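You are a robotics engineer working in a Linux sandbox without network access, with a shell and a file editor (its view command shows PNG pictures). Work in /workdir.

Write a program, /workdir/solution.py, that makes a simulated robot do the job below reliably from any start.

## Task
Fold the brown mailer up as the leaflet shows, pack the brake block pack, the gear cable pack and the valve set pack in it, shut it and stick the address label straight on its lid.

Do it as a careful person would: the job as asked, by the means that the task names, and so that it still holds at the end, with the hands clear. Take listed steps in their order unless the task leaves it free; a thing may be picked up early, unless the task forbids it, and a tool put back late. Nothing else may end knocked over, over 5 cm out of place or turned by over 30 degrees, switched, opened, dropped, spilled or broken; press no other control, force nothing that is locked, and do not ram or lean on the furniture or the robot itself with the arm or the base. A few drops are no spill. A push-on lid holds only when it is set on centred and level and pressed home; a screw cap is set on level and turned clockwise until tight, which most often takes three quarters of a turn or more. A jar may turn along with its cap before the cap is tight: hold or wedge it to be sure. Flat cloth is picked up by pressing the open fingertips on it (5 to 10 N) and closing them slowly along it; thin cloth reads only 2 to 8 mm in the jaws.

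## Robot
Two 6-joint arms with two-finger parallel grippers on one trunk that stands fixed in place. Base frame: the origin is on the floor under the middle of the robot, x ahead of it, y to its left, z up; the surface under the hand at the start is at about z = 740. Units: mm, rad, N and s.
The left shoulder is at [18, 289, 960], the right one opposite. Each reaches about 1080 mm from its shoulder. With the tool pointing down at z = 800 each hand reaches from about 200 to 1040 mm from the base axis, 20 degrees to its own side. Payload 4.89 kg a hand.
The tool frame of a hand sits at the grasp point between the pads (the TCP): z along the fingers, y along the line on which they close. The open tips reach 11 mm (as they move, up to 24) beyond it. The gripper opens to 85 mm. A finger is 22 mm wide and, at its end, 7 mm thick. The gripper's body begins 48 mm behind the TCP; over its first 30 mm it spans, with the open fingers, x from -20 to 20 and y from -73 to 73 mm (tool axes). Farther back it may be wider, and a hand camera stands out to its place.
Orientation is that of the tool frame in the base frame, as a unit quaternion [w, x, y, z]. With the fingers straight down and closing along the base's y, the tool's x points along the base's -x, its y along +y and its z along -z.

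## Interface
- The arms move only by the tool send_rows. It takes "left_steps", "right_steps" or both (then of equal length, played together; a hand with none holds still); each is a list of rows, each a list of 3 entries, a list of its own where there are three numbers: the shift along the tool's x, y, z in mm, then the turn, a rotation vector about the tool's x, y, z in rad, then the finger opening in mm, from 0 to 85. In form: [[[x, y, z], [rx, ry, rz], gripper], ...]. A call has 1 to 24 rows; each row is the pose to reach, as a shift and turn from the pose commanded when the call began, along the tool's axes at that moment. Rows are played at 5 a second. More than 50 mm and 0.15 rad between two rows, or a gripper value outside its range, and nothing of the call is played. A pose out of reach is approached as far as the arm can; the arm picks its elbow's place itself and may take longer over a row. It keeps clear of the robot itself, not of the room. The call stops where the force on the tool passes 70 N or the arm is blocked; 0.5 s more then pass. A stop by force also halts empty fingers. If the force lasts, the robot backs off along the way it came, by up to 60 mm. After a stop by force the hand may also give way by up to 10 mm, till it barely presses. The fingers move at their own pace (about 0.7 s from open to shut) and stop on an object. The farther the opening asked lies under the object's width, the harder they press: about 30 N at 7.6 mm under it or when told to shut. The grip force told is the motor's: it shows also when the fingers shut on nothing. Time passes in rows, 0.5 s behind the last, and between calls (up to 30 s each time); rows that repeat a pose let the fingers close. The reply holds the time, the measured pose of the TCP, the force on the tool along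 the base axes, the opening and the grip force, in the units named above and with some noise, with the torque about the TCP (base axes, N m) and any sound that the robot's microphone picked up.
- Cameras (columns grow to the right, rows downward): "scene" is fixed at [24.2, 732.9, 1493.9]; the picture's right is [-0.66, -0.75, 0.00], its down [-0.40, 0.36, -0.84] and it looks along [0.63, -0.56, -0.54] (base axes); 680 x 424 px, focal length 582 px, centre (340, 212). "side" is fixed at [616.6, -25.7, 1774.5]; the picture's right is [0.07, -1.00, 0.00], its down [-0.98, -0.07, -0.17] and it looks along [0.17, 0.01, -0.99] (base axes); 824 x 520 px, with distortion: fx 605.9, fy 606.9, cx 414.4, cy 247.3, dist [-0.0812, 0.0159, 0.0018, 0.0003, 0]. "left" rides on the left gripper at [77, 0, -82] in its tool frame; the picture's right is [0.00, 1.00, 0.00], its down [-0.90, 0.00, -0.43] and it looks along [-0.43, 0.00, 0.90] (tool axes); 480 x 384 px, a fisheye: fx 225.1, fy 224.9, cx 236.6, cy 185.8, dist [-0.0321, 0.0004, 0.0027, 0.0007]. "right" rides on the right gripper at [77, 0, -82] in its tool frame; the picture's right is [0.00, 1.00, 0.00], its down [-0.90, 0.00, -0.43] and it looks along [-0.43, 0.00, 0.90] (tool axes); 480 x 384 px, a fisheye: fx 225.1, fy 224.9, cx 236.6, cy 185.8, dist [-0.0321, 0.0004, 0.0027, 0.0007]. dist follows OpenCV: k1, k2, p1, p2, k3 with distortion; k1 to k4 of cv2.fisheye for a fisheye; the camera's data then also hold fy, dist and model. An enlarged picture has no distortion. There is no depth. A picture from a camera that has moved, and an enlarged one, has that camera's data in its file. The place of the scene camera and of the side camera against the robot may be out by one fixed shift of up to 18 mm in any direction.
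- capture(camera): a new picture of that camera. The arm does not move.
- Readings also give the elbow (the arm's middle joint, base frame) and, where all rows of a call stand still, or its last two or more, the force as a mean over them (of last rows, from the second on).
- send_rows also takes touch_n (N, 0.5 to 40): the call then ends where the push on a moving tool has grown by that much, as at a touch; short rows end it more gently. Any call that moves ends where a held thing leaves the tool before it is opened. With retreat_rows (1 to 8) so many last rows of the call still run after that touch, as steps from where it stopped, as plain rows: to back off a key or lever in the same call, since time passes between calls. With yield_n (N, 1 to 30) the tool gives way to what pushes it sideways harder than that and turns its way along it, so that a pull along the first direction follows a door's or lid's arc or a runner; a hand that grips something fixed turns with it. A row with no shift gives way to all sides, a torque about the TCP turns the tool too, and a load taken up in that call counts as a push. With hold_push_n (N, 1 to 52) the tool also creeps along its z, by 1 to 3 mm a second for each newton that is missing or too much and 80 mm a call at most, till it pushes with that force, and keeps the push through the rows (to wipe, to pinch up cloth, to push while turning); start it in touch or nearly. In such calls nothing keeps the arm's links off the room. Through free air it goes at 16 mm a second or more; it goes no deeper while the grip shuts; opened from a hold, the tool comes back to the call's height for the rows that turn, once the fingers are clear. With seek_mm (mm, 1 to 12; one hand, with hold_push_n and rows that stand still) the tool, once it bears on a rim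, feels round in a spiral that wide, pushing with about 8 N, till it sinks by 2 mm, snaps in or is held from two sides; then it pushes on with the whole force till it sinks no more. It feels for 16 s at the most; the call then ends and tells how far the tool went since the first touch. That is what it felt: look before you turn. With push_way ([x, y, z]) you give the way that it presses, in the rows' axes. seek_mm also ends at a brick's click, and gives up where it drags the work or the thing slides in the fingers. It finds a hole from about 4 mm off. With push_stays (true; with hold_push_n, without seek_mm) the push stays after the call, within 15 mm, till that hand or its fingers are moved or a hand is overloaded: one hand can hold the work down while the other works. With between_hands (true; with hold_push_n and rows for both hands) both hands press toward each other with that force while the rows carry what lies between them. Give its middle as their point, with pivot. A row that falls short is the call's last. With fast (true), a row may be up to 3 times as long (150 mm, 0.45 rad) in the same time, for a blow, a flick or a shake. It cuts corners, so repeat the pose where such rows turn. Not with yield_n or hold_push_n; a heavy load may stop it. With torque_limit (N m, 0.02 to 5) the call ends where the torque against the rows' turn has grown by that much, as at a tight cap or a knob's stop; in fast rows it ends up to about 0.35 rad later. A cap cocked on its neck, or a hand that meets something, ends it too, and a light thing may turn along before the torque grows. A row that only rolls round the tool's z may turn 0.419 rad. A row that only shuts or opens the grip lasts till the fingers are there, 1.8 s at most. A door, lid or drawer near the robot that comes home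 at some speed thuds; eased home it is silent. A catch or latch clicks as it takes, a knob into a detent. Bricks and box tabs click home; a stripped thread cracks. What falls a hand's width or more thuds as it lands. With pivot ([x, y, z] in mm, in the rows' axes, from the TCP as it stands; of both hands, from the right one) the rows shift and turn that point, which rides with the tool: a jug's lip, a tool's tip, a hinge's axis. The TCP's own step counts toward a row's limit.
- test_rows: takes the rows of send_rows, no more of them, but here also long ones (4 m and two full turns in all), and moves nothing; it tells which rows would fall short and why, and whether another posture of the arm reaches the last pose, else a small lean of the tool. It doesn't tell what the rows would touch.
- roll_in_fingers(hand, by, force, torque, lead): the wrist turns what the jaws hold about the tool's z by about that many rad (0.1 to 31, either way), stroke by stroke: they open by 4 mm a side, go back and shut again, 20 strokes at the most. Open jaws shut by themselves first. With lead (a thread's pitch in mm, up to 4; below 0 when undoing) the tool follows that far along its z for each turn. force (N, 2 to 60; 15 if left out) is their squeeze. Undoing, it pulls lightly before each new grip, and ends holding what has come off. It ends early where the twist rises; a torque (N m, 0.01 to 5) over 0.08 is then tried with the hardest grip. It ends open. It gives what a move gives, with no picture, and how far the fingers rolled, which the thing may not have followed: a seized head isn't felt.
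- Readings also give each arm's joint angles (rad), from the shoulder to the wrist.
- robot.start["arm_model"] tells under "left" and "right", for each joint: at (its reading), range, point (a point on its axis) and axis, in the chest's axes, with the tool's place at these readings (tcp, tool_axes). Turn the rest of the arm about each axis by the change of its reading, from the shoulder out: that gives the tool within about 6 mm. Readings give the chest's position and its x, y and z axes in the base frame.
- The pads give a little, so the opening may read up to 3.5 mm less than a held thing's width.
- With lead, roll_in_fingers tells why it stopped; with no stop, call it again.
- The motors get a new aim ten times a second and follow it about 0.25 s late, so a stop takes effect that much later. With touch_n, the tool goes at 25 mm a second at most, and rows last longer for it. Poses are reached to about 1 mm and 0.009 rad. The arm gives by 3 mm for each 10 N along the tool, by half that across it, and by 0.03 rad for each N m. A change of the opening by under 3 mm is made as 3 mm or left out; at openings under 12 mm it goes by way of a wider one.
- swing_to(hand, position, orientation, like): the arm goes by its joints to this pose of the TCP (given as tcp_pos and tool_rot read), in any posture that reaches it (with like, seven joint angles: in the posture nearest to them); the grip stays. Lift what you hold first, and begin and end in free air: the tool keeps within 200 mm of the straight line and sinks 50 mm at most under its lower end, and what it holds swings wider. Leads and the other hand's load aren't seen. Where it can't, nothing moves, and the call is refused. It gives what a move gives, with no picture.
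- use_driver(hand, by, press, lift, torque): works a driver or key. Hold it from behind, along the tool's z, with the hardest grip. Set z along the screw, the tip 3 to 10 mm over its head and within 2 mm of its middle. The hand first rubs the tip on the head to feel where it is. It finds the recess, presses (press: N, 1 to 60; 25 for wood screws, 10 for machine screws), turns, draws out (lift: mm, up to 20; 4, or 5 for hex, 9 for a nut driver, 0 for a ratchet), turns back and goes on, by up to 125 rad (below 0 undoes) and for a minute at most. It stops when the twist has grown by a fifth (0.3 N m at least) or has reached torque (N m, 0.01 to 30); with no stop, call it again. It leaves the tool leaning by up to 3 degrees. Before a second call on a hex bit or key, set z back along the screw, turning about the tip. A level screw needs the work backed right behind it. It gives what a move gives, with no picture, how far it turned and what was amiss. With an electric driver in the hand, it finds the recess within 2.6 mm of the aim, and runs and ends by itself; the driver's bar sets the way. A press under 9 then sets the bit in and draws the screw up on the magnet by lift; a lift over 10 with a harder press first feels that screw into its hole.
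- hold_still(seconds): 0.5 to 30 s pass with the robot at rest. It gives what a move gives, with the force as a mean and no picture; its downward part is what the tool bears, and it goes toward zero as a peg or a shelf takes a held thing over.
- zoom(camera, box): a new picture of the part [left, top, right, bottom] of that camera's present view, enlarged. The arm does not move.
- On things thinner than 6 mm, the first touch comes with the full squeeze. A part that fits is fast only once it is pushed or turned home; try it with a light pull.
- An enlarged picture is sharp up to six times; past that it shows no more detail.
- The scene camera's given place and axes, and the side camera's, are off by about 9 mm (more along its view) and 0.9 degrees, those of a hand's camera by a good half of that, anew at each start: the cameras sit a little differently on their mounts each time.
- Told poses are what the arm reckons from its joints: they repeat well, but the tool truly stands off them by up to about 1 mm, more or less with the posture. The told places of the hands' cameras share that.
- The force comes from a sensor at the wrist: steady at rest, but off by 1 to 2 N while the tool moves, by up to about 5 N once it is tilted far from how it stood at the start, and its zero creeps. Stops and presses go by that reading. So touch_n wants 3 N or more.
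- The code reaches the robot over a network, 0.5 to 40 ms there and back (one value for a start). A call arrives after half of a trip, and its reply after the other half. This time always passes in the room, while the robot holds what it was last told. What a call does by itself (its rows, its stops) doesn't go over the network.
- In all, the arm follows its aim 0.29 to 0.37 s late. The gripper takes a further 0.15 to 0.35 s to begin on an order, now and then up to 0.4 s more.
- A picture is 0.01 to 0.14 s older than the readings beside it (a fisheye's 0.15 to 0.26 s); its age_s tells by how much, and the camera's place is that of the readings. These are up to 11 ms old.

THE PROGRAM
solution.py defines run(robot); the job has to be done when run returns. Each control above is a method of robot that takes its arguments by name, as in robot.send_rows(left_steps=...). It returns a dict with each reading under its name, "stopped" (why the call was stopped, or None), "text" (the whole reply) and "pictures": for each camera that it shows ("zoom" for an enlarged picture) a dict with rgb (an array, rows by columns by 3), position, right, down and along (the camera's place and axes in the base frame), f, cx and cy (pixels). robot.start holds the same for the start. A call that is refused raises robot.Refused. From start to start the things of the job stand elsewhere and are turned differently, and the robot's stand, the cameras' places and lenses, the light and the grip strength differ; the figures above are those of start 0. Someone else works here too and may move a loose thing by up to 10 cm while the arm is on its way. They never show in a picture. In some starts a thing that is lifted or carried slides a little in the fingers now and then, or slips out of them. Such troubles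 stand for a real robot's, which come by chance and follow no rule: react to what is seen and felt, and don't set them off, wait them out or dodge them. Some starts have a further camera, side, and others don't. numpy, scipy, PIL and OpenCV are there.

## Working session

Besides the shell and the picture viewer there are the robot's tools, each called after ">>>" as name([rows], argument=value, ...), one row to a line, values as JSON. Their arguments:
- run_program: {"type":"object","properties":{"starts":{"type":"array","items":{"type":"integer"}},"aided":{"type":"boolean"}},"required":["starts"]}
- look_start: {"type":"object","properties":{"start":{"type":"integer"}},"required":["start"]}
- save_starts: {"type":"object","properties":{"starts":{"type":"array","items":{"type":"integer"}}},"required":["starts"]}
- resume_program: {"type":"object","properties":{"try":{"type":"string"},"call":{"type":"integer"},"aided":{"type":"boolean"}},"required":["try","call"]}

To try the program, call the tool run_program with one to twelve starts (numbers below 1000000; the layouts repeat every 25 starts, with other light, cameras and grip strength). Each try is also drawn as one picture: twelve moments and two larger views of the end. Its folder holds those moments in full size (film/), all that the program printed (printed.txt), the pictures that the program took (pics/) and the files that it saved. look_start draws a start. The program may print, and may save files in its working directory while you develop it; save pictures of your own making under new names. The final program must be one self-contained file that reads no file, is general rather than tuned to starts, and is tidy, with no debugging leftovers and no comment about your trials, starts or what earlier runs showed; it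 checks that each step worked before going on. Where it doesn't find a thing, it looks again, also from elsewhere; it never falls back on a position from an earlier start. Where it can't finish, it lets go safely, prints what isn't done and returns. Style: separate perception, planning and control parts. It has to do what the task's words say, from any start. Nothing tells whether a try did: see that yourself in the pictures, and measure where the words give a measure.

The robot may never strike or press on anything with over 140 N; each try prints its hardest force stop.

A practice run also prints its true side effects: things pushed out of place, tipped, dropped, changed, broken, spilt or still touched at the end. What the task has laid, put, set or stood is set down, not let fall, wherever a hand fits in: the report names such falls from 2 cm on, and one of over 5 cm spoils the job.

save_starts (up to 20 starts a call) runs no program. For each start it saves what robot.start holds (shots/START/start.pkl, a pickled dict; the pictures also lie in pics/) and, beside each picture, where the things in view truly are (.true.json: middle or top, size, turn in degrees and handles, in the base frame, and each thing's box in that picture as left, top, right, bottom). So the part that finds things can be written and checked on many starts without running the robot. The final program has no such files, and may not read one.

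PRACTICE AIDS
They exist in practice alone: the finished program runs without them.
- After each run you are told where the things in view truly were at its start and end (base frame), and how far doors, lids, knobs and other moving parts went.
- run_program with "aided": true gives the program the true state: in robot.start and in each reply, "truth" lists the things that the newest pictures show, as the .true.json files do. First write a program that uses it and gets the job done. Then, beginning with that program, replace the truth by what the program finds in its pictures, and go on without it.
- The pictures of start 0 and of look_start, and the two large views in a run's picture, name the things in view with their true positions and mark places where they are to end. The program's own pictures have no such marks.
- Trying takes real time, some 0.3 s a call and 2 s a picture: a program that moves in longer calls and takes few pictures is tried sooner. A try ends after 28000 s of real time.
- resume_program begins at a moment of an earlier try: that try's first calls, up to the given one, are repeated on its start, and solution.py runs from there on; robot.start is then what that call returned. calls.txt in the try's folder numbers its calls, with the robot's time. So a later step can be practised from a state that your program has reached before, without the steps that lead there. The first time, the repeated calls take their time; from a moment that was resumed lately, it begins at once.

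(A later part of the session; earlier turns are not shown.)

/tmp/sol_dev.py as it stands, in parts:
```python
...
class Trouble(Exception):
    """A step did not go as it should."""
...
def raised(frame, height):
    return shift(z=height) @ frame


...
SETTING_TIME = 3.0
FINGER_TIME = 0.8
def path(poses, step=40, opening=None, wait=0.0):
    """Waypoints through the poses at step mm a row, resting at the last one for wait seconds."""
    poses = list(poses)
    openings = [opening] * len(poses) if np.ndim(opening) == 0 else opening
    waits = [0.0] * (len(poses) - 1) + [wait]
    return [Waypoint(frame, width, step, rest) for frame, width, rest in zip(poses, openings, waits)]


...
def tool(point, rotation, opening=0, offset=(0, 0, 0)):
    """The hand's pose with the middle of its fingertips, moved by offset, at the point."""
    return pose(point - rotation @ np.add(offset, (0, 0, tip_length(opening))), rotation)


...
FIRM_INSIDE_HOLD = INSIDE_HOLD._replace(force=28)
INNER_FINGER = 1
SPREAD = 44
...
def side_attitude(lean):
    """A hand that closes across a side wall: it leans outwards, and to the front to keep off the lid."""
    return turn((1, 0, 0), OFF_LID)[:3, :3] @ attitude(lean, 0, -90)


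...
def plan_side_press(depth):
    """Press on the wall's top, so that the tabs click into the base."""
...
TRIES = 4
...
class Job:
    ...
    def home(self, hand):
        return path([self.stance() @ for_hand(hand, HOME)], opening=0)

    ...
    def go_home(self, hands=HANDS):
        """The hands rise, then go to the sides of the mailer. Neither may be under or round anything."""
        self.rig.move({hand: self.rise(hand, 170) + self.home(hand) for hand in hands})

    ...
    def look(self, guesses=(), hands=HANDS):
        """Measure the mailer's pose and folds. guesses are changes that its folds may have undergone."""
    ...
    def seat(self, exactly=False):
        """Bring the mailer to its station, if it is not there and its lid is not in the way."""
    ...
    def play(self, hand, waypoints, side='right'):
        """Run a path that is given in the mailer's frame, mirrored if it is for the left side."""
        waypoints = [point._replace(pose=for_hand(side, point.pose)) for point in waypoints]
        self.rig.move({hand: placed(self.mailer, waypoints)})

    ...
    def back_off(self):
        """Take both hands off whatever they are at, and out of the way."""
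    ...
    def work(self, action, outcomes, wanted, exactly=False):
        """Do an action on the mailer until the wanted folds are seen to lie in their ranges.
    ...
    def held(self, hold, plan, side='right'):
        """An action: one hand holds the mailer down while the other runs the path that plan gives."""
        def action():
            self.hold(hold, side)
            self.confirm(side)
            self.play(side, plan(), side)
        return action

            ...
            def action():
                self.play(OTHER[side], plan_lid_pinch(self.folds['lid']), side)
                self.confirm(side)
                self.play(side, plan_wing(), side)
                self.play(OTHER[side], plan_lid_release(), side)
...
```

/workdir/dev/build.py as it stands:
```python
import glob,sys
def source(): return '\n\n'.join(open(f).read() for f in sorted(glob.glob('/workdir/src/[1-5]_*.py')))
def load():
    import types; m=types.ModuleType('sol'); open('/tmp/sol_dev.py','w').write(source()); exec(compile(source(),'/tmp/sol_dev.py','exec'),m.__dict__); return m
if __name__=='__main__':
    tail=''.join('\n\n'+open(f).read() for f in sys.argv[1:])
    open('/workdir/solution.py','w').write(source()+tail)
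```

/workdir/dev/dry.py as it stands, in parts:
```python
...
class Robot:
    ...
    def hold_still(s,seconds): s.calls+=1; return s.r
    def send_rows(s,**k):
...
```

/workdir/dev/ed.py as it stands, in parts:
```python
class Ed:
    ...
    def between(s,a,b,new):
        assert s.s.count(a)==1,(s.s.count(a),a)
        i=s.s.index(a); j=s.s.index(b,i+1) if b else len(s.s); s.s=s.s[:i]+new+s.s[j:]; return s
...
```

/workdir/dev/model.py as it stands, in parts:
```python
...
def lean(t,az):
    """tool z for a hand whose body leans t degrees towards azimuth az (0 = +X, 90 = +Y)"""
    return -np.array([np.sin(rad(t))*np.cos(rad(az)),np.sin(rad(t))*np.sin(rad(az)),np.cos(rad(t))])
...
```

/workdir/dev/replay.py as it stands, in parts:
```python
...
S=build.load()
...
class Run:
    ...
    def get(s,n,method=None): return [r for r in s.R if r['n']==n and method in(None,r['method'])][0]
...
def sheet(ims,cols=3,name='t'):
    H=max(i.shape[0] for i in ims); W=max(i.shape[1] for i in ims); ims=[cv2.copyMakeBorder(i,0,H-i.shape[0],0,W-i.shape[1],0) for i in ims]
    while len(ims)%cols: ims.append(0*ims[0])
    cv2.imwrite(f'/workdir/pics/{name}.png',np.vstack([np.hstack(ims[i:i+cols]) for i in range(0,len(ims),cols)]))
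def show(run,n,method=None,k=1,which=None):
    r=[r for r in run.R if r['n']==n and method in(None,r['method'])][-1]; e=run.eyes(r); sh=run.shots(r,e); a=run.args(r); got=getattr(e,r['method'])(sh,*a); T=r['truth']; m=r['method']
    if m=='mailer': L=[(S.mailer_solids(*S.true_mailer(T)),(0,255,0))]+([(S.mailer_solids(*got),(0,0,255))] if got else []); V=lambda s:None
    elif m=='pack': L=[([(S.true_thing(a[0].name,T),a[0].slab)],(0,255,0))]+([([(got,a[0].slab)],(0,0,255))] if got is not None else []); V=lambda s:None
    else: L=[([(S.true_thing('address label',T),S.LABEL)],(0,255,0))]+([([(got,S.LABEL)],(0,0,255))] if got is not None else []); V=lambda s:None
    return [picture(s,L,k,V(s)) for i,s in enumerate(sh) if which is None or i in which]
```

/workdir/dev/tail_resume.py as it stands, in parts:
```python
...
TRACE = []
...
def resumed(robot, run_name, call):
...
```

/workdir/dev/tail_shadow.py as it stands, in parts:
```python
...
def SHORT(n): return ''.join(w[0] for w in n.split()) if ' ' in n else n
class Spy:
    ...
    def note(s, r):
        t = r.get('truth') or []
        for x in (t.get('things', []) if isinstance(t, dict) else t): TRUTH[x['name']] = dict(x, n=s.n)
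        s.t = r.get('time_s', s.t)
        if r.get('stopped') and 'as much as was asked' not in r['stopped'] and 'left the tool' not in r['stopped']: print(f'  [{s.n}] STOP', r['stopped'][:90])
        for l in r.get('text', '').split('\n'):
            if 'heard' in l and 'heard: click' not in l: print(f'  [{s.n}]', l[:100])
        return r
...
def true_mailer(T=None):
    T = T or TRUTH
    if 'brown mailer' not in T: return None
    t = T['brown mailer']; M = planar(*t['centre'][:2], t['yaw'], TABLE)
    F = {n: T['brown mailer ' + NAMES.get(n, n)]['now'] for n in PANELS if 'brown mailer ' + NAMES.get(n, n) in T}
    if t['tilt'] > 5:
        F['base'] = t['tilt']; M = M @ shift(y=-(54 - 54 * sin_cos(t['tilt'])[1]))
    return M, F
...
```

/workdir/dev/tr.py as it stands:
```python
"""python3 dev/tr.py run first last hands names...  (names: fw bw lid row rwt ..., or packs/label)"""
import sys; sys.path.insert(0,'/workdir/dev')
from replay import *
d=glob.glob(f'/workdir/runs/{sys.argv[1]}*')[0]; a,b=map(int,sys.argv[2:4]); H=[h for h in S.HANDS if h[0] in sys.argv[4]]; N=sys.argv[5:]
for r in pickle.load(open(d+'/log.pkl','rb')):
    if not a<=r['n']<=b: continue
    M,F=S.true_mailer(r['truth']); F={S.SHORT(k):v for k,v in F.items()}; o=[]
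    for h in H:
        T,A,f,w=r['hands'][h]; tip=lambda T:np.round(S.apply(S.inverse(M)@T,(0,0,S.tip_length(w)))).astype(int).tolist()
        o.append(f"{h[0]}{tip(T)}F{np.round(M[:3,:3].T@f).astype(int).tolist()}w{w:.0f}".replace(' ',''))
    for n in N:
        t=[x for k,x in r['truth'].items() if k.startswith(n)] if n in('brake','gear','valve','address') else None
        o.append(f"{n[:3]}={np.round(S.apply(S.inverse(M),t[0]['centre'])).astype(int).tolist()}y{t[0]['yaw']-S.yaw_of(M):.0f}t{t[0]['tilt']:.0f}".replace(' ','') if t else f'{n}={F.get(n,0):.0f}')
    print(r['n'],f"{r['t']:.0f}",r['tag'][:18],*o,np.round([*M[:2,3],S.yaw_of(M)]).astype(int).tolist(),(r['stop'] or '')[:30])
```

```bash
cd /workdir; python3 dev/tr.py 086_start66 188 208 r row rwt riw fw bw rfe rbe; echo; python3 dev/tr.py 086_start70 220 240 r row rwt riw fw bw rfe rbe; echo; python3 - <<'E'
import pickle,glob,sys
sys.path.insert(0,'dev')
from replay import *
for d in sorted(glob.glob('runs/08[46]_*')):
    L=pickle.load(open(d+'/log.pkl','rb'))
    out=[]
    for i,r in enumerate(L):
        if r['tag'].startswith('close') and not L[i-1]['tag'].startswith('close') or (r['tag'].startswith('close') and not L[min(i+1,len(L)-1)]['tag'].startswith('close')):
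            M,F=S.true_mailer(r['truth']); F={S.SHORT(k):v for k,v in F.items()}
            out.append((r['n'],{k:round(F.get(k,0)) for k in ('rwt','riw','lwt','liw','fw','bw','rfe','rbe')}))
    print(d, len(out))
E
```

```text
188 432 crease_side r[177,-111,106]F[2,1,-1]w0 row=31 rwt=0 riw=-0 fw=90 bw=86 rfe=87 rbe=86 [625, -1, -89] 
189 435 go_home/crease_sid r[233,-38,190]F[0,-2,-1]w0 row=31 rwt=0 riw=-0 fw=90 bw=86 rfe=87 rbe=86 [624, 0, -89] 
193 438 hold/close r[233,-38,190]F[-1,-2,-1]w0 row=31 rwt=0 riw=-0 fw=90 bw=86 rfe=87 rbe=86 [624, 0, -89] 
194 442 feel/hold r[233,-38,190]F[-1,-2,-1]w0 row=31 rwt=0 riw=-0 fw=90 bw=86 rfe=87 rbe=86 [624, 0, -89] stopped in row 10 (left hand):
195 444 bear_down/hold r[234,-39,190]F[-1,-2,-1]w0 row=31 rwt=0 riw=-0 fw=90 bw=86 rfe=87 rbe=86 [624, 0, -89] 
196 445 bear_down/hold r[234,-39,190]F[-1,-2,-1]w0 row=31 rwt=0 riw=-0 fw=90 bw=86 rfe=87 rbe=86 [624, 0, -89] 
199 452 close r[146,-1,85]F[1,-2,-1]w23 row=68 rwt=5 riw=4 fw=90 bw=86 rfe=88 rbe=86 [625, 0, -89] 
200 457 close r[89,0,62]F[1,-1,2]w44 row=90 rwt=75 riw=11 fw=90 bw=85 rfe=90 rbe=90 [625, 0, -89] 
201 463 close r[87,-1,36]F[-1,-1,3]w45 row=90 rwt=99 riw=37 fw=90 bw=86 rfe=90 rbe=90 [625, 0, -89] 
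202 468 close r[103,-2,22]F[-8,1,-3]w46 row=89 rwt=74 riw=98 fw=90 bw=86 rfe=89 rbe=89 [626, -3, -89] 
203 472 close r[90,0,75]F[0,0,0]w44 row=90 rwt=69 riw=109 fw=90 bw=86 rfe=90 rbe=90 [626, -3, -90] 
204 477 close/close_side r[83,0,110]F[0,0,-1]w0 row=90 rwt=69 riw=109 fw=90 bw=86 rfe=90 rbe=90 [626, -3, -90] 
205 482 close/close_side r[83,0,110]F[0,-1,0]w0 row=90 rwt=69 riw=109 fw=90 bw=86 rfe=90 rbe=90 [626, -3, -90] 
206 485 go_home/close_side r[232,-35,190]F[0,-2,-2]w0 row=90 rwt=69 riw=109 fw=90 bw=86 rfe=90 rbe=90 [625, -1, -90] 

220 469 crease_side r[180,-109,106]F[-2,-1,-1]w0 row=30 rwt=0 riw=0 fw=90 bw=88 rfe=89 rbe=84 [624, -16, -90] 
221 472 go_home/crease_sid r[234,-36,190]F[-1,-1,-1]w0 row=29 rwt=0 riw=0 fw=90 bw=88 rfe=89 rbe=84 [623, -15, -90] 
225 476 hold/close r[235,-36,190]F[-1,0,-1]w0 row=29 rwt=0 riw=0 fw=90 bw=88 rfe=89 rbe=84 [623, -15, -90] 
226 479 feel/hold r[235,-36,190]F[-1,0,-1]w0 row=29 rwt=0 riw=0 fw=90 bw=88 rfe=89 rbe=84 [623, -15, -90] stopped in row 10 (left hand):
227 481 bear_down/hold r[235,-37,190]F[-1,0,-1]w0 row=29 rwt=0 riw=0 fw=90 bw=88 rfe=89 rbe=84 [623, -15, -90] 
228 482 bear_down/hold r[235,-37,190]F[-1,0,-1]w0 row=29 rwt=0 riw=0 fw=90 bw=88 rfe=89 rbe=84 [623, -15, -90] 
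231 489 close r[149,1,84]F[0,0,-1]w18 row=65 rwt=5 riw=4 fw=90 bw=87 rfe=89 rbe=84 [623, -15, -90] 
232 495 close r[90,0,64]F[0,1,2]w44 row=90 rwt=70 riw=11 fw=90 bw=87 rfe=90 rbe=90 [624, -15, -90] 
233 500 close r[86,-1,36]F[-3,1,2]w45 row=90 rwt=99 riw=35 fw=90 bw=87 rfe=90 rbe=90 [624, -15, -90] 
234 506 close r[102,-2,21]F[-10,1,-3]w46 row=89 rwt=77 riw=93 fw=90 bw=87 rfe=89 rbe=89 [624, -17, -90] 
235 510 close r[90,-2,76]F[-1,1,-1]w44 row=90 rwt=69 riw=109 fw=90 bw=87 rfe=90 rbe=90 [624, -18, -90] 
236 514 close/close_side r[83,-2,110]F[-1,0,-1]w0 row=90 rwt=69 riw=109 fw=90 bw=87 rfe=90 rbe=90 [624, -18, -90] 
237 519 close/close_side r[84,-2,110]F[-1,1,0]w0 row=90 rwt=69 riw=109 fw=90 bw=87 rfe=90 rbe=90 [624, -17, -90] 
238 522 go_home/close_side r[231,-36,190]F[-1,0,0]w0 row=90 rwt=70 riw=109 fw=90 bw=87 rfe=90 rbe=90 [623, -16, -90] 

runs/084_start52 4
runs/084_start54 4
runs/084_start63 4
runs/084_start64 4
runs/084_start65 4
runs/084_start67 4
runs/086_start66 4
runs/086_start68 0
runs/086_start69 4
runs/086_start70 4
runs/086_start71 4
runs/086_start72 4
runs/086_start73 4
runs/086_start74 4
```

```bash
cd /workdir; python3 - <<'E'
import pickle,glob,sys
sys.path.insert(0,'dev')
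from replay import *
for d in sorted(glob.glob('runs/08[46]_*')):
    L=pickle.load(open(d+'/log.pkl','rb'))
    s=d[5:]+' '
    prev=None
    for i,r in enumerate(L):
        if r['tag'].startswith('close'):
            M,F=S.true_mailer(r['truth']); F={S.SHORT(k):v for k,v in F.items()}
            side='l' if F.get('lwt',0)>2 else 'r'
            if prev is None or r['n']-prev>3: s+=f"\n   [{r['n']}] fw{F['fw']:.0f} bw{F['bw']:.0f}:"
            prev=r['n']
            s+=f" {F[side+'ow']:.0f}/{F[side+'wt']:.0f}/{F[side+'iw']:.0f}"
    print(s)
E
python3 - <<'E'
import json
t=json.load(open('/workdir/shots/0/pics/000_side.true.json')) if False else None
import glob
f=glob.glob('/workdir/shots/0/**/*.true.json',recursive=True); print(f[:2])
t=json.load(open(f[0]))
for x in (t['things'] if isinstance(t,dict) else t):
    if 'right' in x['name'] and ('inner' in x['name'] or 'top' in x['name']): print(x)
E
```

```text
084_start52 
   [191] fw90 bw86: 64/5/4 90/72/11 90/99/39 89/72/101 90/81/98 90/92/87
   [222] fw90 bw88: 30/5/4 90/73/11 90/100/38 89/71/102 90/81/98 90/91/88
084_start54 
   [229] fw90 bw86: 63/5/4 90/70/10 90/99/36 89/74/98 90/81/98 90/88/92
   [260] fw90 bw88: 29/5/4 90/70/11 90/100/35 89/73/100 90/81/99 90/82/97
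084_start63 
   [223] fw90 bw86: 67/5/4 90/76/11 90/99/36 90/71/104 90/81/98 90/81/98
   [253] fw90 bw88: 30/5/4 90/68/11 90/100/36 90/70/106 90/81/98 90/81/98
084_start64 
   [171] fw90 bw86: 64/5/4 90/70/11 90/99/38 89/73/100 90/81/98 90/81/98
   [201] fw90 bw88: 29/5/4 90/69/11 90/100/35 89/73/100 90/81/98 90/85/94
084_start65 
   [203] fw90 bw86: 67/5/5 90/74/11 90/99/36 89/71/103 90/81/98 90/81/98
   [232] fw90 bw88: 29/5/4 90/67/12 90/100/37 90/70/107 90/81/98 90/81/98
084_start67 
   [184] fw90 bw86: 64/5/4 90/69/11 90/99/36 89/75/96 90/80/99 90/80/99
   [215] fw90 bw88: 29/5/4 90/71/11 90/100/38 89/72/102 90/81/98 90/84/95
086_start66 
   [199] fw90 bw86: 68/5/4 90/75/11 90/99/37 89/74/98 90/69/109 90/69/109 90/69/109
   [231] fw90 bw86: 29/5/4 90/70/11 90/99/38 89/72/102 90/81/98 90/94/85
086_start68 
086_start69 
   [177] fw90 bw85: 67/5/5 90/76/11 90/98/39 90/70/108 90/81/98 90/94/85
   [207] fw90 bw88: 29/5/4 90/72/11 90/100/38 90/70/105 90/81/98 90/94/85
086_start70 
   [231] fw90 bw87: 65/5/4 90/70/11 90/99/35 89/77/93 90/69/109 90/69/109 90/69/109
   [262] fw90 bw87: 29/5/4 90/70/11 90/99/37 90/70/107 90/81/98 90/94/85
086_start71 
   [214] fw90 bw85: 68/5/4 90/75/11 90/98/37 89/72/102 90/81/98 90/82/98
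   [245] fw90 bw88: 30/5/4 90/69/11 90/100/35 90/71/104 90/81/98 90/93/86
086_start72 
   [191] fw90 bw86: 67/5/4 90/76/11 90/100/36 89/74/98 90/80/99 90/83/96
   [220] fw90 bw88: 29/5/4 90/71/11 90/100/38 90/71/104 90/81/98 90/94/85
086_start73 
   [211] fw83 bw86: 64/5/4 90/72/11 90/94/44 89/76/94 90/81/98 90/83/96
   [242] fw88 bw88: 30/5/4 90/71/11 90/100/38 90/70/105 90/81/98 90/92/87
086_start74 
   [227] fw90 bw86: 63/5/4 90/70/11 90/99/35 89/75/96 90/82/98 90/82/97
   [258] fw90 bw88: 29/5/4 90/71/11 90/100/37 89/72/102 90/82/98 90/94/85
['/workdir/shots/0/pics/000_side.true.json', '/workdir/shots/0/pics/000_scene.true.json']
{'name': 'brown mailer right inner wall', 'centre': [740.0, -222.0, 741.0], 'handles': [[739.0, -244.0, 741.0]], 'moves': 'turns', 'axis': [-1.0, 0.03, 0.0], 'pivot': [741.0, -193.0, 741.0], 'now': 0.0, 'shut_open': [90.0, 0.0], 'box': [518, 261, 558, 322]}
```

```bash
cd /workdir; ls runs/086_start66/pics | sed -n 1,200p | tr '\n' ' '; cat dev/replay.py | head -60
```

```text
000_left.json 000_left.png 000_right.json 000_right.png 000_scene.json 000_scene.png 000_side.json 000_side.png 003_left.json 003_left.png 004_right.json 004_right.png 008_left.json 008_left.png 013_right.json 013_right.png 018_left.json 018_left.png 023_right.json 023_right.png 028_left.json 028_left.png 033_right.json 033_right.png 039_left.json 039_left.png 044_right.json 044_right.png 049_left.json 049_left.png 054_right.json 054_right.png 059_left.json 059_left.png 079_left.json 079_left.png 080_right.json 080_right.png 088_left.json 088_left.png 089_right.json 089_right.png 097_left.json 097_left.png 098_right.json 098_right.png 106_right.json 106_right.png 114_left.json 114_left.png 115_right.json 115_right.png 122_right.json 122_right.png 132_left.json 132_left.png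 133_right.json 133_right.png 140_right.json 140_right.png 148_left.json 148_left.png 149_right.json 149_right.png 156_right.json 156_right.png 168_left.json 168_left.png 169_right.json 169_right.png 176_right.json 176_right.png 187_left.json 187_left.png 188_right.json 188_right.png 194_left.json 194_left.png 205_left.json 205_left.png 206_right.json 206_right.png 215_left.json 215_left.png 216_right.json 216_right.png 222_right.json 222_right.png 231_left.json 231_left.png 232_right.json 232_right.png 239_right.json 239_right.png 250_left.json 250_left.png 251_right.json 251_right.png 259_left.json 259_left.png 265_left.json 265_left.png 266_right.json 266_right.png 274_left.json 274_left.png 284_left.json 284_left.png 285_right.json 285_right.png 294_left.json 294_left.png 295_right.json 295_right.png 298_right.json 298_right.png 304_left.json 304_left.png 310_right.json 310_right.png 315_right.json 315_right.png 322_left.json 322_left.png 328_right.json 328_right.png 332_right.json 332_right.png 340_left.json 340_left.png 346_right.json 346_right.png 349_left.json 349_left.png 350_right.json 350_right.png 354_right.json 354_right.png 362_left.json 362_left.png 363_right.json 363_right.png 367_left.json 367_left.png 375_left.json 375_left.png 376_right.json 376_right.png 382_right.json 382_right.png 392_left.json 392_left.png 393_right.json 393_right.png 399_right.json 399_right.png 408_left.json 408_left.png 409_right.json 409_right.png 412_left.json 412_left.png 418_right.json 418_right.png 427_left.json 427_left.png 428_right.json 428_right.png 429_left.json 429_left.png 430_right.json 430_right.png """Replay recorded perception calls offline."""
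import sys,glob,pickle,hashlib,time; sys.path.insert(0,'/workdir/dev')
import build,numpy as np,cv2
np.set_printoptions(precision=2,suppress=True,linewidth=200)
S=build.load()
src=open('/workdir/dev/tail_shadow.py').read()
exec("TRUTH={}\nNAMES = {'tuck': 'tuck flap', 'left wing': 'left lid wing', 'right wing': 'right lid wing'}\ndef SHORT(n): return ''.join(w[0] for w in n.split()) if ' ' in n else n\n"+src[src.index('def true_mailer'):src.index('_shot = Eyes.shot')],S.__dict__)
PACK={p.name:p for p in S.PACKS}
class Run:
    def __init__(s,name):
        s.dir=glob.glob(f'/workdir/runs/{name}*')[0]; s.R=pickle.load(open(s.dir+'/record.pkl','rb')); s.pics={}
        for f in glob.glob(s.dir+'/pics/*.png'):
            im=np.ascontiguousarray(cv2.imread(f)[...,::-1]); s.pics[hashlib.sha1(im.tobytes()).hexdigest()]=im
    def eyes(s,r):
        e=S.Eyes(); e.mounts=dict(r['mounts'])
        import json; x=min((590,640,690),key=lambda v:abs(v-json.load(open('/workdir/dev/layouts.json'))[str(int(s.dir.split('start')[-1])%25)]['edge'][1]))
        e.wood=S.table_face(S.planar(x,0,-90,740)); return e
    def shots(s,r,e=None):
        e=e or s.eyes(r); return [e.shot(c,dict(m,rgb=s.pics[h]),b.astype(float)) for c,m,h,b in r['shots'] if h in s.pics]
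    def args(s,r):
        A=[PACK.get(a,a) if isinstance(a,str) else a for a in r['args']]
        if r['method']=='mailer':
            last=[g for g in A[1] if not g['base']][-1]; A[2]={**dict.fromkeys(S.springy(last),4),**{k:v for k,v in A[2].items() if v>5}}
            if last.get('right outer wall',0)>80: A[1]=[{**g,'front wall':89,'back wall':89} for g in A[1]]
        return A
    def get(s,n,method=None): return [r for r in s.R if r['n']==n and method in(None,r['method'])][0]
def picture(shot,layers=(),k=1,vote=None):
    im=np.clip(shot.rgb[...,::-1]*190,0,255); im[~shot.seen]=im[~shot.seen]*.6+(70,0,0)
    if vote is not None: im[vote>0]=im[vote>0]*.6+(0,90,0)
    im=cv2.resize(im.astype(np.uint8),None,fx=k,fy=k,interpolation=cv2.INTER_CUBIC)
    for solids,col in layers:
        for F,sl in solids:
            P=(np.clip(shot.project(S.apply(F,sl.rims[1])),-2000,2000)+.5)*k-.5; cv2.polylines(im,[np.rint(P*8).astype(np.int32)],True,col,1,cv2.LINE_AA,3)
    return im
def sheet(ims,cols=3,name='t'):
    H=max(i.shape[0] for i in ims); W=max(i.shape[1] for i in ims); ims=[cv2.copyMakeBorder(i,0,H-i.shape[0],0,W-i.shape[1],0) for i in ims]
    while len(ims)%cols: ims.append(0*ims[0])
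    cv2.imwrite(f'/workdir/pics/{name}.png',np.vstack([np.hstack(ims[i:i+cols]) for i in range(0,len(ims),cols)]))
def show(run,n,method=None,k=1,which=None):
    r=[r for r in run.R if r['n']==n and method in(None,r['method'])][-1]; e=run.eyes(r); sh=run.shots(r,e); a=run.args(r); got=getattr(e,r['method'])(sh,*a); T=r['truth']; m=r['method']
    if m=='mailer': L=[(S.mailer_solids(*S.true_mailer(T)),(0,255,0))]+([(S.mailer_solids(*got),(0,0,255))] if got else []); V=lambda s:None
    elif m=='pack': L=[([(S.true_thing(a[0].name,T),a[0].slab)],(0,255,0))]+([([(got,a[0].slab)],(0,0,255))] if got is not None else []); V=lambda s:None
    else: L=[([(S.true_thing('address label',T),S.LABEL)],(0,255,0))]+([([(got,S.LABEL)],(0,0,255))] if got is not None else []); V=lambda s:None
    return [picture(s,L,k,V(s)) for i,s in enumerate(sh) if which is None or i in which]
```

```bash
cd /workdir; cat > /tmp/t.py <<'E'
def run(robot):
    job = resumed(robot, '086_start66', 203); TRACE[:] = ['right wall top', 'right inner wall', 'right outer wall', 'back wall', 'lid']
    R = side_attitude(0)
    def on_top(x, z): return tool((x, 0, z), R)
    job.play('right', path([on_top(89, 90)], opening=0, wait=FINGER_TIME) + path([on_top(89, 70)], 10))
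    for x, d in ((89, 4), (89, 7), (89, 10), (89, 14)):
        job.play('right', path([on_top(x, 62 - d)], 3, wait=0.8))
    job.play('right', path([on_top(86, 100)])); print(job.rig.heard)
E
python3 dev/build.py dev/tail_shadow.py dev/tail_resume.py /tmp/t.py
```

```text
(no output)
```

>>> resume_program(try="086_start66", call=203, aided=true)

```text
start 66: the program ran to its end; ended at 484 s after 7 calls; force stops 0; side effects: order box is still touched; picture: runs/088_start66/film.png
truly, at the start (base frame, mm): brown mailer middle [739.0, -6.0, 741.0], turned -90.0 degrees; brake block pack middle [760.0, -255.0, 749.0], turned 16.0 degrees; brown mailer inside top [743.0, -6.0, 743.0], turned -90.0 degrees; gear cable pack middle [895.0, -358.0, 748.0], turned 79.0 degrees; valve set pack middle [885.0, -227.0, 748.0], turned -135.0 degrees; address label middle [871.0, 358.0, 800.0], turned -109.0 degrees; brown mailer right inner wall middle [738.0, -194.0, 741.0], turned to 0.0 degrees (shut 90.0, open 0.0); brown mailer right wall top middle [738.0, -162.0, 741.0], turned to 0.0 degrees (shut 90.0, open 0.0); brown mailer left front ear middle [658.0, 108.0, 741.0], turned to -0.0 degrees (shut 90.0, open 0.0); brown mailer right outer wall middle [738.0, -129.0, 741.0], turned to -0.0 degrees (shut 90.0, open 0.0); brown mailer right front ear middle [656.0, -119.0, 741.0], turned to -0.0 degrees (shut 90.0, open 0.0); brown mailer left inner wall middle [741.0, 182.0, 741.0], turned to 0.0 degrees (shut 90.0, open 0.0); brown mailer left wall top middle [740.0, 150.0, 741.0], turned to 0.0 degrees (shut 90.0, open 0.0); brown mailer left outer wall middle [740.0, 117.0, 741.0], turned to -0.0 degrees (shut 90.0, open 0.0);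 brown mailer right back ear middle [820.0, -120.0, 741.0], turned to 0.0 degrees (shut 90.0, open 0.0); brown mailer front wall middle [656.0, -5.0, 741.0], turned to 0.0 degrees (shut 90.0, open 0.0)
truly, at the end (base frame, mm): brown mailer middle [626.0, -3.0, 741.0], turned -90.0 degrees; brake block pack middle [760.0, -255.0, 749.0], turned 16.0 degrees; brown mailer inside top [630.0, -3.0, 743.0], turned -90.0 degrees; gear cable pack middle [895.0, -358.0, 748.0], turned 79.0 degrees; valve set pack middle [885.0, -227.0, 748.0], turned -135.0 degrees; address label middle [871.0, 358.0, 800.0], turned -109.0 degrees; brown mailer left front ear middle [595.0, 88.0, 770.0], turned to 88.5 degrees (shut 90.0, open 0.0); brown mailer right wall top middle [627.0, -93.0, 802.0], turned to 69.4 degrees (shut 90.0, open 0.0); brown mailer front wall middle [572.0, -3.0, 771.0], turned to 89.6 degrees (shut 90.0, open 0.0); brown mailer left back ear middle [658.0, 90.0, 771.0], turned to 84.1 degrees (shut 90.0, open 0.0); brown mailer right lid wing middle [688.0, -106.0, 853.0], turned to 0.1 degrees (shut 90.0, open 0.0); brown mailer back wall middle [682.0, -2.0, 771.0], turned to 86.1 degrees (shut 90.0, open 0.0); brown mailer left outer wall middle [625.0, 120.0, 742.0], turned to 0.3 degrees (shut 90.0, open 0.0); brown mailer right inner wall middle [627.0, -89.0, 774.0], turned to 109.3 degrees (shut 90.0, open 0.0); brown mailer right outer wall middle [627.0, -96.0, 771.0], turned to 89.9 degrees (shut 90.0, open 0.0); brown mailer right back ear middle [659.0, -92.0, 771.0], turned to 89.5 degrees (shut 90.0, open 0.0)
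truly, parts that move: brown mailer right inner wall turns from 90 (shut) to 0 (open) degrees: 0 at the start, 0 to 109.4 on the way, 109.3 at the end; brown mailer right wall top turns from 90 (shut) to 0 (open) degrees: 0 at the start, 0 to 69.4 on the way, 69.4 at the end; brown mailer left front ear turns from 90 (shut) to 0 (open) degrees: -0 at the start, -0 to 88.5 on the way, 88.5 at the end; brown mailer right outer wall turns from 90 (shut) to 0 (open) degrees: -0 at the start, -0 to 90 on the way, 89.9 at the end; brown mailer right front ear turns from 90 (shut) to 0 (open) degrees: -0 at the start, -0 to 89.6 on the way, 89.5 at the end; brown mailer left inner wall turns from 90 (shut) to 0 (open) degrees: 0 at the start, 0 to 0 on the way, 0 at the end; brown mailer left wall top turns from 90 (shut) to 0 (open) degrees: 0 at the start, 0 to 0 on the way, 0 at the end; brown mailer left outer wall turns from 90 (shut) to 0 (open) degrees: -0 at the start, -0 to 0.3 on the way, 0.3 at the end
   205 r[90,0,70]F[0,-1,0]w0 [626.0, -3.0] -90.0 rwt=69 riw=109 row=90 bw=86 lid=0
   206 r[89,0,64]F[0,-3,12]w0 [626.0, -3.0] -90.0 rwt=69 riw=109 row=90 bw=86 lid=0
   207 r[89,0,64]F[2,-3,19]w0 [626.0, -3.0] -90.0 rwt=69 riw=109 row=90 bw=86 lid=0
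   208 r[89,0,64]F[3,-5,26]w0 [626.0, -3.0] -90.0 rwt=69 riw=109 row=90 bw=86 lid=0
   209 r[89,0,64]F[4,-6,34]w0 [626.0, -3.0] -90.0 rwt=69 riw=109 row=90 bw=86 lid=0
   210 r[86,0,99]F[-1,-1,-1]w0 [626.0, -3.0] -90.0 rwt=69 riw=109 row=90 bw=86 lid=0
```

```bash
cd /workdir; cat > /tmp/t.py <<'E'
def fine(job):
    M, F = true_mailer(); print('      ', ' '.join(f'{SHORT(n)}={F[n]:.1f}' for n in ('right outer wall', 'right wall top', 'right inner wall', 'right front ear', 'right back ear', 'front wall', 'back wall')), job.rig.heard)
def run(robot):
    job = resumed(robot, '086_start66', 203); TRACE[:] = ['lid']
    fine(job)
    def inner_finger(*keys):
        return [tool((x, 0, z), side_attitude(lean), SPREAD, (0, INNER_FINGER * SPREAD / 2, 0)) for x, z, lean in keys]
    job.play('right', path(inner_finger((72, 75, 0), (72, 22, -5)), 20, SPREAD)); fine(job)
    for key in ((84, 22, -5), (88, 22, -5), (92, 22, -5), (92, 16, -5), (92, 9, -5), (72, 12, -5)):
        job.play('right', path(inner_finger(key), 2, wait=0.4)); fine(job)
    # pinch
    P = tool((90, 0, 12), side_attitude(0), 0)
    job.play('right', path([P], 5, 30)); fine(job)
    job.play('right', path([P], 5, 0, wait=1)); fine(job)
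    job.play('right', path([P], 5, 30, wait=1)); fine(job)
    job.play('right', path([raised(P, 80)], 20))
    job.play('right', plan_side_press(10)); fine(job)
E
python3 dev/build.py dev/tail_shadow.py dev/tail_resume.py /tmp/t.py
```

```text
(no output)
```

>>> resume_program(try="086_start66", call=203, aided=true)

```text
start 66: the program ran to its end; ended at 500 s after 13 calls; force stops 0; side effects: order box is still touched; picture: runs/089_start66/film.png
truly, at the start (base frame, mm): brown mailer middle [739.0, -6.0, 741.0], turned -90.0 degrees; brake block pack middle [760.0, -255.0, 749.0], turned 16.0 degrees; brown mailer inside top [743.0, -6.0, 743.0], turned -90.0 degrees; gear cable pack middle [895.0, -358.0, 748.0], turned 79.0 degrees; valve set pack middle [885.0, -227.0, 748.0], turned -135.0 degrees; address label middle [871.0, 358.0, 800.0], turned -109.0 degrees; brown mailer right inner wall middle [738.0, -194.0, 741.0], turned to 0.0 degrees (shut 90.0, open 0.0); brown mailer right wall top middle [738.0, -162.0, 741.0], turned to 0.0 degrees (shut 90.0, open 0.0); brown mailer left front ear middle [658.0, 108.0, 741.0], turned to -0.0 degrees (shut 90.0, open 0.0); brown mailer right outer wall middle [738.0, -129.0, 741.0], turned to -0.0 degrees (shut 90.0, open 0.0); brown mailer right front ear middle [656.0, -119.0, 741.0], turned to -0.0 degrees (shut 90.0, open 0.0); brown mailer left inner wall middle [741.0, 182.0, 741.0], turned to 0.0 degrees (shut 90.0, open 0.0); brown mailer left wall top middle [740.0, 150.0, 741.0], turned to 0.0 degrees (shut 90.0, open 0.0); brown mailer left outer wall middle [740.0, 117.0, 741.0], turned to -0.0 degrees (shut 90.0, open 0.0); brown mailer right back ear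 middle [820.0, -120.0, 741.0], turned to 0.0 degrees (shut 90.0, open 0.0); brown mailer front wall middle [656.0, -5.0, 741.0], turned to 0.0 degrees (shut 90.0, open 0.0)
truly, at the end (base frame, mm): brown mailer middle [626.0, -3.0, 741.0], turned -90.0 degrees; brake block pack middle [760.0, -255.0, 749.0], turned 16.0 degrees; brown mailer inside top [630.0, -3.0, 743.0], turned -90.0 degrees; gear cable pack middle [895.0, -358.0, 748.0], turned 79.0 degrees; valve set pack middle [885.0, -227.0, 748.0], turned -135.0 degrees; address label middle [871.0, 358.0, 800.0], turned -109.0 degrees; brown mailer left front ear middle [595.0, 88.0, 770.0], turned to 88.5 degrees (shut 90.0, open 0.0); brown mailer front wall middle [572.0, -3.0, 771.0], turned to 89.7 degrees (shut 90.0, open 0.0); brown mailer left back ear middle [657.0, 90.0, 770.0], turned to 84.1 degrees (shut 90.0, open 0.0); brown mailer right lid wing middle [684.0, -106.0, 853.0], turned to 0.1 degrees (shut 90.0, open 0.0); brown mailer right wall top middle [626.0, -93.0, 800.0], turned to 90.9 degrees (shut 90.0, open 0.0); brown mailer back wall middle [681.0, -3.0, 771.0], turned to 88.0 degrees (shut 90.0, open 0.0); brown mailer left outer wall middle [626.0, 120.0, 742.0], turned to 0.3 degrees (shut 90.0, open 0.0); brown mailer right inner wall middle [626.0, -89.0, 771.0], turned to 88.4 degrees (shut 90.0, open 0.0); brown mailer right outer wall middle [626.0, -96.0, 771.0], turned to 89.5 degrees (shut 90.0, open 0.0); brown mailer right back ear middle [658.0, -93.0, 770.0], turned to 89.5 degrees (shut 90.0, open 0.0)
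truly, parts that move: brown mailer right inner wall turns from 90 (shut) to 0 (open) degrees: 0 at the start, 0 to 109.5 on the way, 88.4 at the end; brown mailer right wall top turns from 90 (shut) to 0 (open) degrees: 0 at the start, 0 to 90.9 on the way, 90.9 at the end; brown mailer left front ear turns from 90 (shut) to 0 (open) degrees: -0 at the start, -0 to 88.5 on the way, 88.5 at the end; brown mailer right outer wall turns from 90 (shut) to 0 (open) degrees: -0 at the start, -0 to 89.9 on the way, 89.5 at the end; brown mailer right front ear turns from 90 (shut) to 0 (open) degrees: -0 at the start, -0 to 89.5 on the way, 89.5 at the end; brown mailer left inner wall turns from 90 (shut) to 0 (open) degrees: 0 at the start, 0 to 0 on the way, 0 at the end; brown mailer left wall top turns from 90 (shut) to 0 (open) degrees: 0 at the start, 0 to 0 on the way, 0 at the end; brown mailer left outer wall turns from 90 (shut) to 0 (open) degrees: -0 at the start, -0 to 0.3 on the way, 0.3 at the end
       row=89.9 rwt=69.3 riw=109.4 rfe=89.5 rbe=89.5 fw=89.6 bw=86.1 
   205 r[94,-1,24]F[0,0,0]w44 [626.0, -3.0] -90.0 lid=0
       row=89.9 rwt=69.3 riw=109.4 rfe=89.5 rbe=89.5 fw=89.6 bw=86.1 
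   206 r[105,-1,24]F[0,-1,0]w44 [626.0, -3.0] -90.0 lid=0
       row=89.9 rwt=69.3 riw=109.4 rfe=89.5 rbe=89.5 fw=89.6 bw=86.1 
   207 r[108,-1,24]F[-7,-1,-1]w46 [626.0, -3.0] -90.0 lid=0
       row=89.9 rwt=69.3 riw=109.5 rfe=89.5 rbe=89.5 fw=89.6 bw=86.1 
   208 r[110,-1,24]F[-13,-1,-4]w47 [626.0, -3.0] -90.0 lid=0
       row=89.9 rwt=70.7 riw=109.4 rfe=89.5 rbe=89.5 fw=89.6 bw=86.1 
   209 r[110,0,22]F[-11,-3,6]w47 [626.0, -3.0] -90.0 lid=0
       row=89.7 rwt=78.8 riw=101.5 rfe=89.5 rbe=89.5 fw=89.6 bw=86.1 
   210 r[110,0,16]F[-10,-1,6]w48 [626.0, -3.0] -90.0 lid=0
       row=89.7 rwt=80.3 riw=100.1 rfe=89.5 rbe=89.5 fw=89.6 bw=87.6  click, click
   211 r[94,0,14]F[1,0,0]w44 [626.0, -3.0] -90.0 lid=0
       row=89.6 rwt=80.5 riw=98.7 rfe=89.5 rbe=89.5 fw=89.6 bw=88.0  click, click
   212 r[90,-1,14]F[0,-1,-1]w30 [626.0, -3.0] -90.0 lid=0
       row=89.6 rwt=80.5 riw=98.7 rfe=89.5 rbe=89.5 fw=89.6 bw=88.0  click, click
   213 r[90,0,13]F[2,0,-1]w9 [626.0, -3.0] -90.0 lid=0
       row=89.8 rwt=81.1 riw=99.3 rfe=89.5 rbe=89.5 fw=89.6 bw=88.0  click, click
   214 r[90,0,14]F[1,-1,-1]w30 [626.0, -3.0] -90.0 lid=0
       row=89.6 rwt=81.1 riw=98.1 rfe=89.5 rbe=89.5 fw=89.7 bw=88.0  click, click
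   215 r[90,-1,93]F[0,-1,0]w30 [626.0, -3.0] -90.0 lid=0
   216 r[88,0,110]F[-1,0,-1]w0 [626.0, -3.0] -90.0 lid=0
       row=89.5 rwt=90.9 riw=88.4 rfe=89.5 rbe=89.5 fw=89.7 bw=88.0  click, click
```

```bash
cd /workdir; cp -r src dev/src_w11a; python3 - <<'E'
import sys; sys.path.insert(0,'dev')
from ed import Ed
with Ed(3) as e:
    e.between('def plan_inner_wall():','# ---- The packs','''def inner_finger(*keys):
    """Poses with the inner finger's pad at each (x, z), and the hand at each lean."""
    return [tool((x, 0, z), side_attitude(lean), SPREAD, (0, INNER_FINGER * SPREAD / 2, 0)) for x, z, lean in keys]


def plan_inner_wall():
    """Set the top's crease, and push the inner wall down into the box."""
    return (path(inner_finger((68, 50, 10), (67, 38, 8)), 2, SPREAD, wait=SETTING_TIME)
            + path(inner_finger((66, 30, 4), (66, 11, -5)), 4))


def plan_tabs(reach):
    """Push the inner wall out, lifting its tabs off the base, then drag it down so that they enter their slots."""
    keys = ((72, 13), (reach - 3, 21), (reach - 1, 23), (reach, 18), (reach, 9))
    return (path(inner_finger(*((x, z, -5) for x, z in keys)), 2, wait=0.4)
            + path(inner_finger((72, 12, -5))))


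def plan_side_press():
    """Come out of the box and press on the wall's top, so that the tabs go fully home."""
    def on_top(z):
        return tool((90, 0, z), side_attitude(0))

    return (path(inner_finger((72, 75, 0))) + path([on_top(90)], opening=0, wait=FINGER_TIME) + path([on_top(68)], 10)
            + path([on_top(51)], 3, wait=0.8) + path([on_top(110)]))


''')
with Ed(4) as e:
    e.r("""            self.reading, self.at_rest = self.robot.hold_still(seconds=0.5), True
""","""            self.note(self.robot.hold_still(seconds=0.5))
            self.at_rest = True
""")
    e.r("""        self.reading = self.robot.send_rows(**steps, **options)
        self.heard += ''.join(re.findall(r'heard:(.*)', self.reading['text']))
""","""        self.note(self.robot.send_rows(**steps, **options))
""")
    e.r("""    def measured(self, hand):""","""    def note(self, reading):
        self.reading = reading
        self.heard += ''.join(re.findall(r'heard:(.*)', reading['text']))

    def measured(self, hand):""")
with Ed(5) as e:
    e.between("        def close():\n            self.rig.heard = ''","        closed = {outer",'''        def latched():
            return 'click' in self.rig.heard

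        def close():
            self.held(FIRM_INSIDE_HOLD, plan, side)()
            for reach in (96, 99, 102):
                self.play(side, plan_tabs(reach), side)
                if latched():
                    break
            self.play(side, plan_side_press(), side)

''')
    e.r("""        self.work(close, [closed, {outer: 50, top: 37, inner: 65}, {outer: 41, top: 48, inner: 22}, {outer: 46}],
                  {outer: (82, 98)})
""","""        self.rig.heard = ''
        self.work(close, [closed, {outer: 50, top: 37, inner: 65}, {outer: 41, top: 48, inner: 22}, {outer: 46}],
                  {outer: (82, 98)}, sure=latched)
""")
    e.between("    def work(self, action","    def held(",'''    def work(self, action, outcomes, wanted, exactly=False, sure=lambda: True):
        """Do an action on the mailer until the wanted folds are seen to lie in their ranges, and sure agrees.

        outcomes are the changes of its folds that the action may bring, the intended one first.
        """
        def amiss():
            off = [name for name, (low, high) in wanted.items() if not low <= self.folds.get(name, 0) <= high]
            return off or ([] if sure() else list(wanted))

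        for attempt in range(TRIES):
            if not amiss():
                return
            self.seat(exactly or attempt > 0)
            try:
                action()
                self.go_home()
            except Trouble as trouble:
                print(f'Starting a step over: {trouble}')
                self.back_off()
            self.look(outcomes)
        for name in amiss():
            raise Trouble(f'the {name} does not hold as it should; it stands at {self.folds.get(name, 0):.0f} degrees')

''')
E
cat dev/ed.py; grep -n "def between" -A8 dev/ed.py; python3 dev/build.py; python3 -c "import solution"; cat dev/t16.py; export OMP_NUM_THREADS=1; python3 dev/t16.py 086_start68 086_start66 | cut -c1-220 | head -70
```

```text
class Ed:
    def __init__(s,n):
        import glob; s.p=glob.glob(f'/workdir/src/{n}_*.py')[0]; s.s=open(s.p).read()
    def r(s,a,b):
        assert s.s.count(a)==1,(s.s.count(a),a); s.s=s.s.replace(a,b); return s
    def between(s,a,b,new):
        assert s.s.count(a)==1,(s.s.count(a),a)
        i=s.s.index(a); j=s.s.index(b,i+1) if b else len(s.s); s.s=s.s[:i]+new+s.s[j:]; return s
    def __enter__(s): return s
    def __exit__(s,t,*a):
        if t is None: open(s.p,'w').write(s.s)
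6:    def between(s,a,b,new):
7-        assert s.s.count(a)==1,(s.s.count(a),a)
8-        i=s.s.index(a); j=s.s.index(b,i+1) if b else len(s.s); s.s=s.s[:i]+new+s.s[j:]; return s
9-    def __enter__(s): return s
10-    def __exit__(s,t,*a):
11-        if t is None: open(s.p,'w').write(s.s)
"""label_on_stand internals on all surveys"""
import sys; sys.path.insert(0,'/workdir/dev')
from replay import *
import os; exec(os.environ.get("X",""),S.__dict__)
_s,_f=S.search,S.fit_thing; L=[]
def search(*a): r=_s(*a); L.append(('s',r,a)); return r
def fit(*a): r=_f(*a); L.append(('f',r,a)); return r
S.search,S.fit_thing=search,fit
for name in sys.argv[1:]:
  for d in sorted(glob.glob(f'/workdir/runs/{name}*')):
    try: run=Run(d.split('/')[-1])
    except Exception: continue
    for r in run.R:
        if r['method']!='label_on_stand': continue
        e=run.eyes(r); sh=run.shots(r,e); L.clear()
        if not sh: continue
        t0=time.time(); g=e.label_on_stand(sh,*run.args(r)); T=S.true_thing('address label',r['truth'])
        ss=[x for x in L if x[0]=='s' and len(x[2][3])==1]; b=max(ss,key=lambda x:x[1][1]) if ss else None
        print(d.split('/')[-1],r['n'],len(sh),'NONE' if g is None else S.fmt(S.pose_error(g,T)),'| search',S.fmt(S.pose_error(b[1][0],T)),f'{b[1][1]:.2f}',[sh.index(l.shot) for l in b[2][0]],'| fits',*[f'{S.fmt(S.pose_error(x[1][0],T))}{x[1][1]:.2f}' for x in L if x[0]=='f'][:3],f'{time.time()-t0:.1f}s',flush=True)
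086_start68 28 8 NONE | search (-27.5 24.3 -89.0) 0.92 [1] | fits (-17.7 15.6 -91.2)0.87 (-18.2 15.6 -91.2)0.87 (-17.2 15.8 -91.6)0.88 1.5s
086_start68 33 1 NONE | search (433.4 259.2 115.0) 0.51 [0] | fits 1.1s
086_start68 37 1 NONE | search (-17.2 53.8 -143.0) 0.85 [0] | fits (-17.2 53.8 -143.0)0.00 (-22.0 60.2 -143.0)0.00 (-12.4 47.5 -143.0)0.00 1.1s
086_start68 41 1 NONE | search (429.6 -223.7 163.0) 0.81 [0] | fits (429.5 -228.9 164.8)0.53 (430.1 -225.4 166.0)0.60 (428.8 -230.9 165.7)0.53 1.1s
086_start68 45 1 NONE | search (719.0 -91.8 133.0) 0.70 [0] | fits (721.6 -97.0 130.1)0.56 (724.0 -95.1 130.7)0.57 (718.0 -99.8 129.1)0.56 1.1s
086_start68 49 1 NONE | search (205.8 47.8 -89.0) 0.52 [0] | fits 1.1s
086_start68 53 1 NONE | search (386.7 259.2 163.0) 0.51 [0] | fits 1.1s
086_start66 28 8 NONE | search (-58.2 33.9 -89.0) 0.91 [1] | fits (-35.0 14.9 -89.4)0.41 (-60.4 32.2 -91.1)0.47 (-17.8 30.5 -88.4)0.33 1.4s
086_start66 33 1 NONE | search (420.9 190.4 91.0) 0.52 [0] | fits 1.1s
086_start66 37 1 NONE | search (-6.7 68.6 -173.0) 0.78 [0] | fits (-6.7 68.6 -173.0)0.00 (-7.7 76.5 -173.0)0.00 (-5.7 60.6 -173.0)0.00 1.2s
086_start66 41 1 NONE | search (359.6 -258.0 169.0) 0.66 [0] | fits (359.4 -254.4 169.4)0.24 (360.8 -247.9 165.1)0.21 (357.4 -260.7 168.4)0.23 1.2s
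086_start66 45 1 NONE | search (557.4 -181.4 -131.0) 0.74 [0] | fits (559.7 -180.7 -128.2)0.32 (550.9 -174.2 -127.8)0.47 (563.1 -186.2 -130.9)0.27 1.2s
086_start66 49 1 (-0.2 -0.1 -0.8) | search (-10.9 -17.5 -17.0) 0.71 [0] | fits (-10.9 -17.5 -17.0)0.00 (-13.2 -25.2 -17.0)0.00 (-0.2 -0.1 -0.8)0.87 0.4s
086_start66 360 1 (-0.8 -0.3 0.5) | search (0.6 0.3 1.0) 0.87 [0] | fits (-0.8 -0.3 0.5)0.92 (-0.8 -0.3 0.4)0.88 (-0.8 -0.3 0.5)0.88 0.3s
```

```bash
cd /workdir; export OMP_NUM_THREADS=1; python3 - <<'E'
import sys; sys.path.insert(0,'dev')
from replay import *
run=Run('086_start68'); ims=show(run,28,'label_on_stand',1,[1,3,4,6])
run=Run('086_start66'); ims+=show(run,28,'label_on_stand',1,[1,3,4,6])
r=run.get(28,'label_on_stand'); print([s[0] for s in r['shots']])
sheet(ims,4)
E
```

```text
['left', 'right', 'left', 'right', 'left', 'right', 'left', 'right']
```

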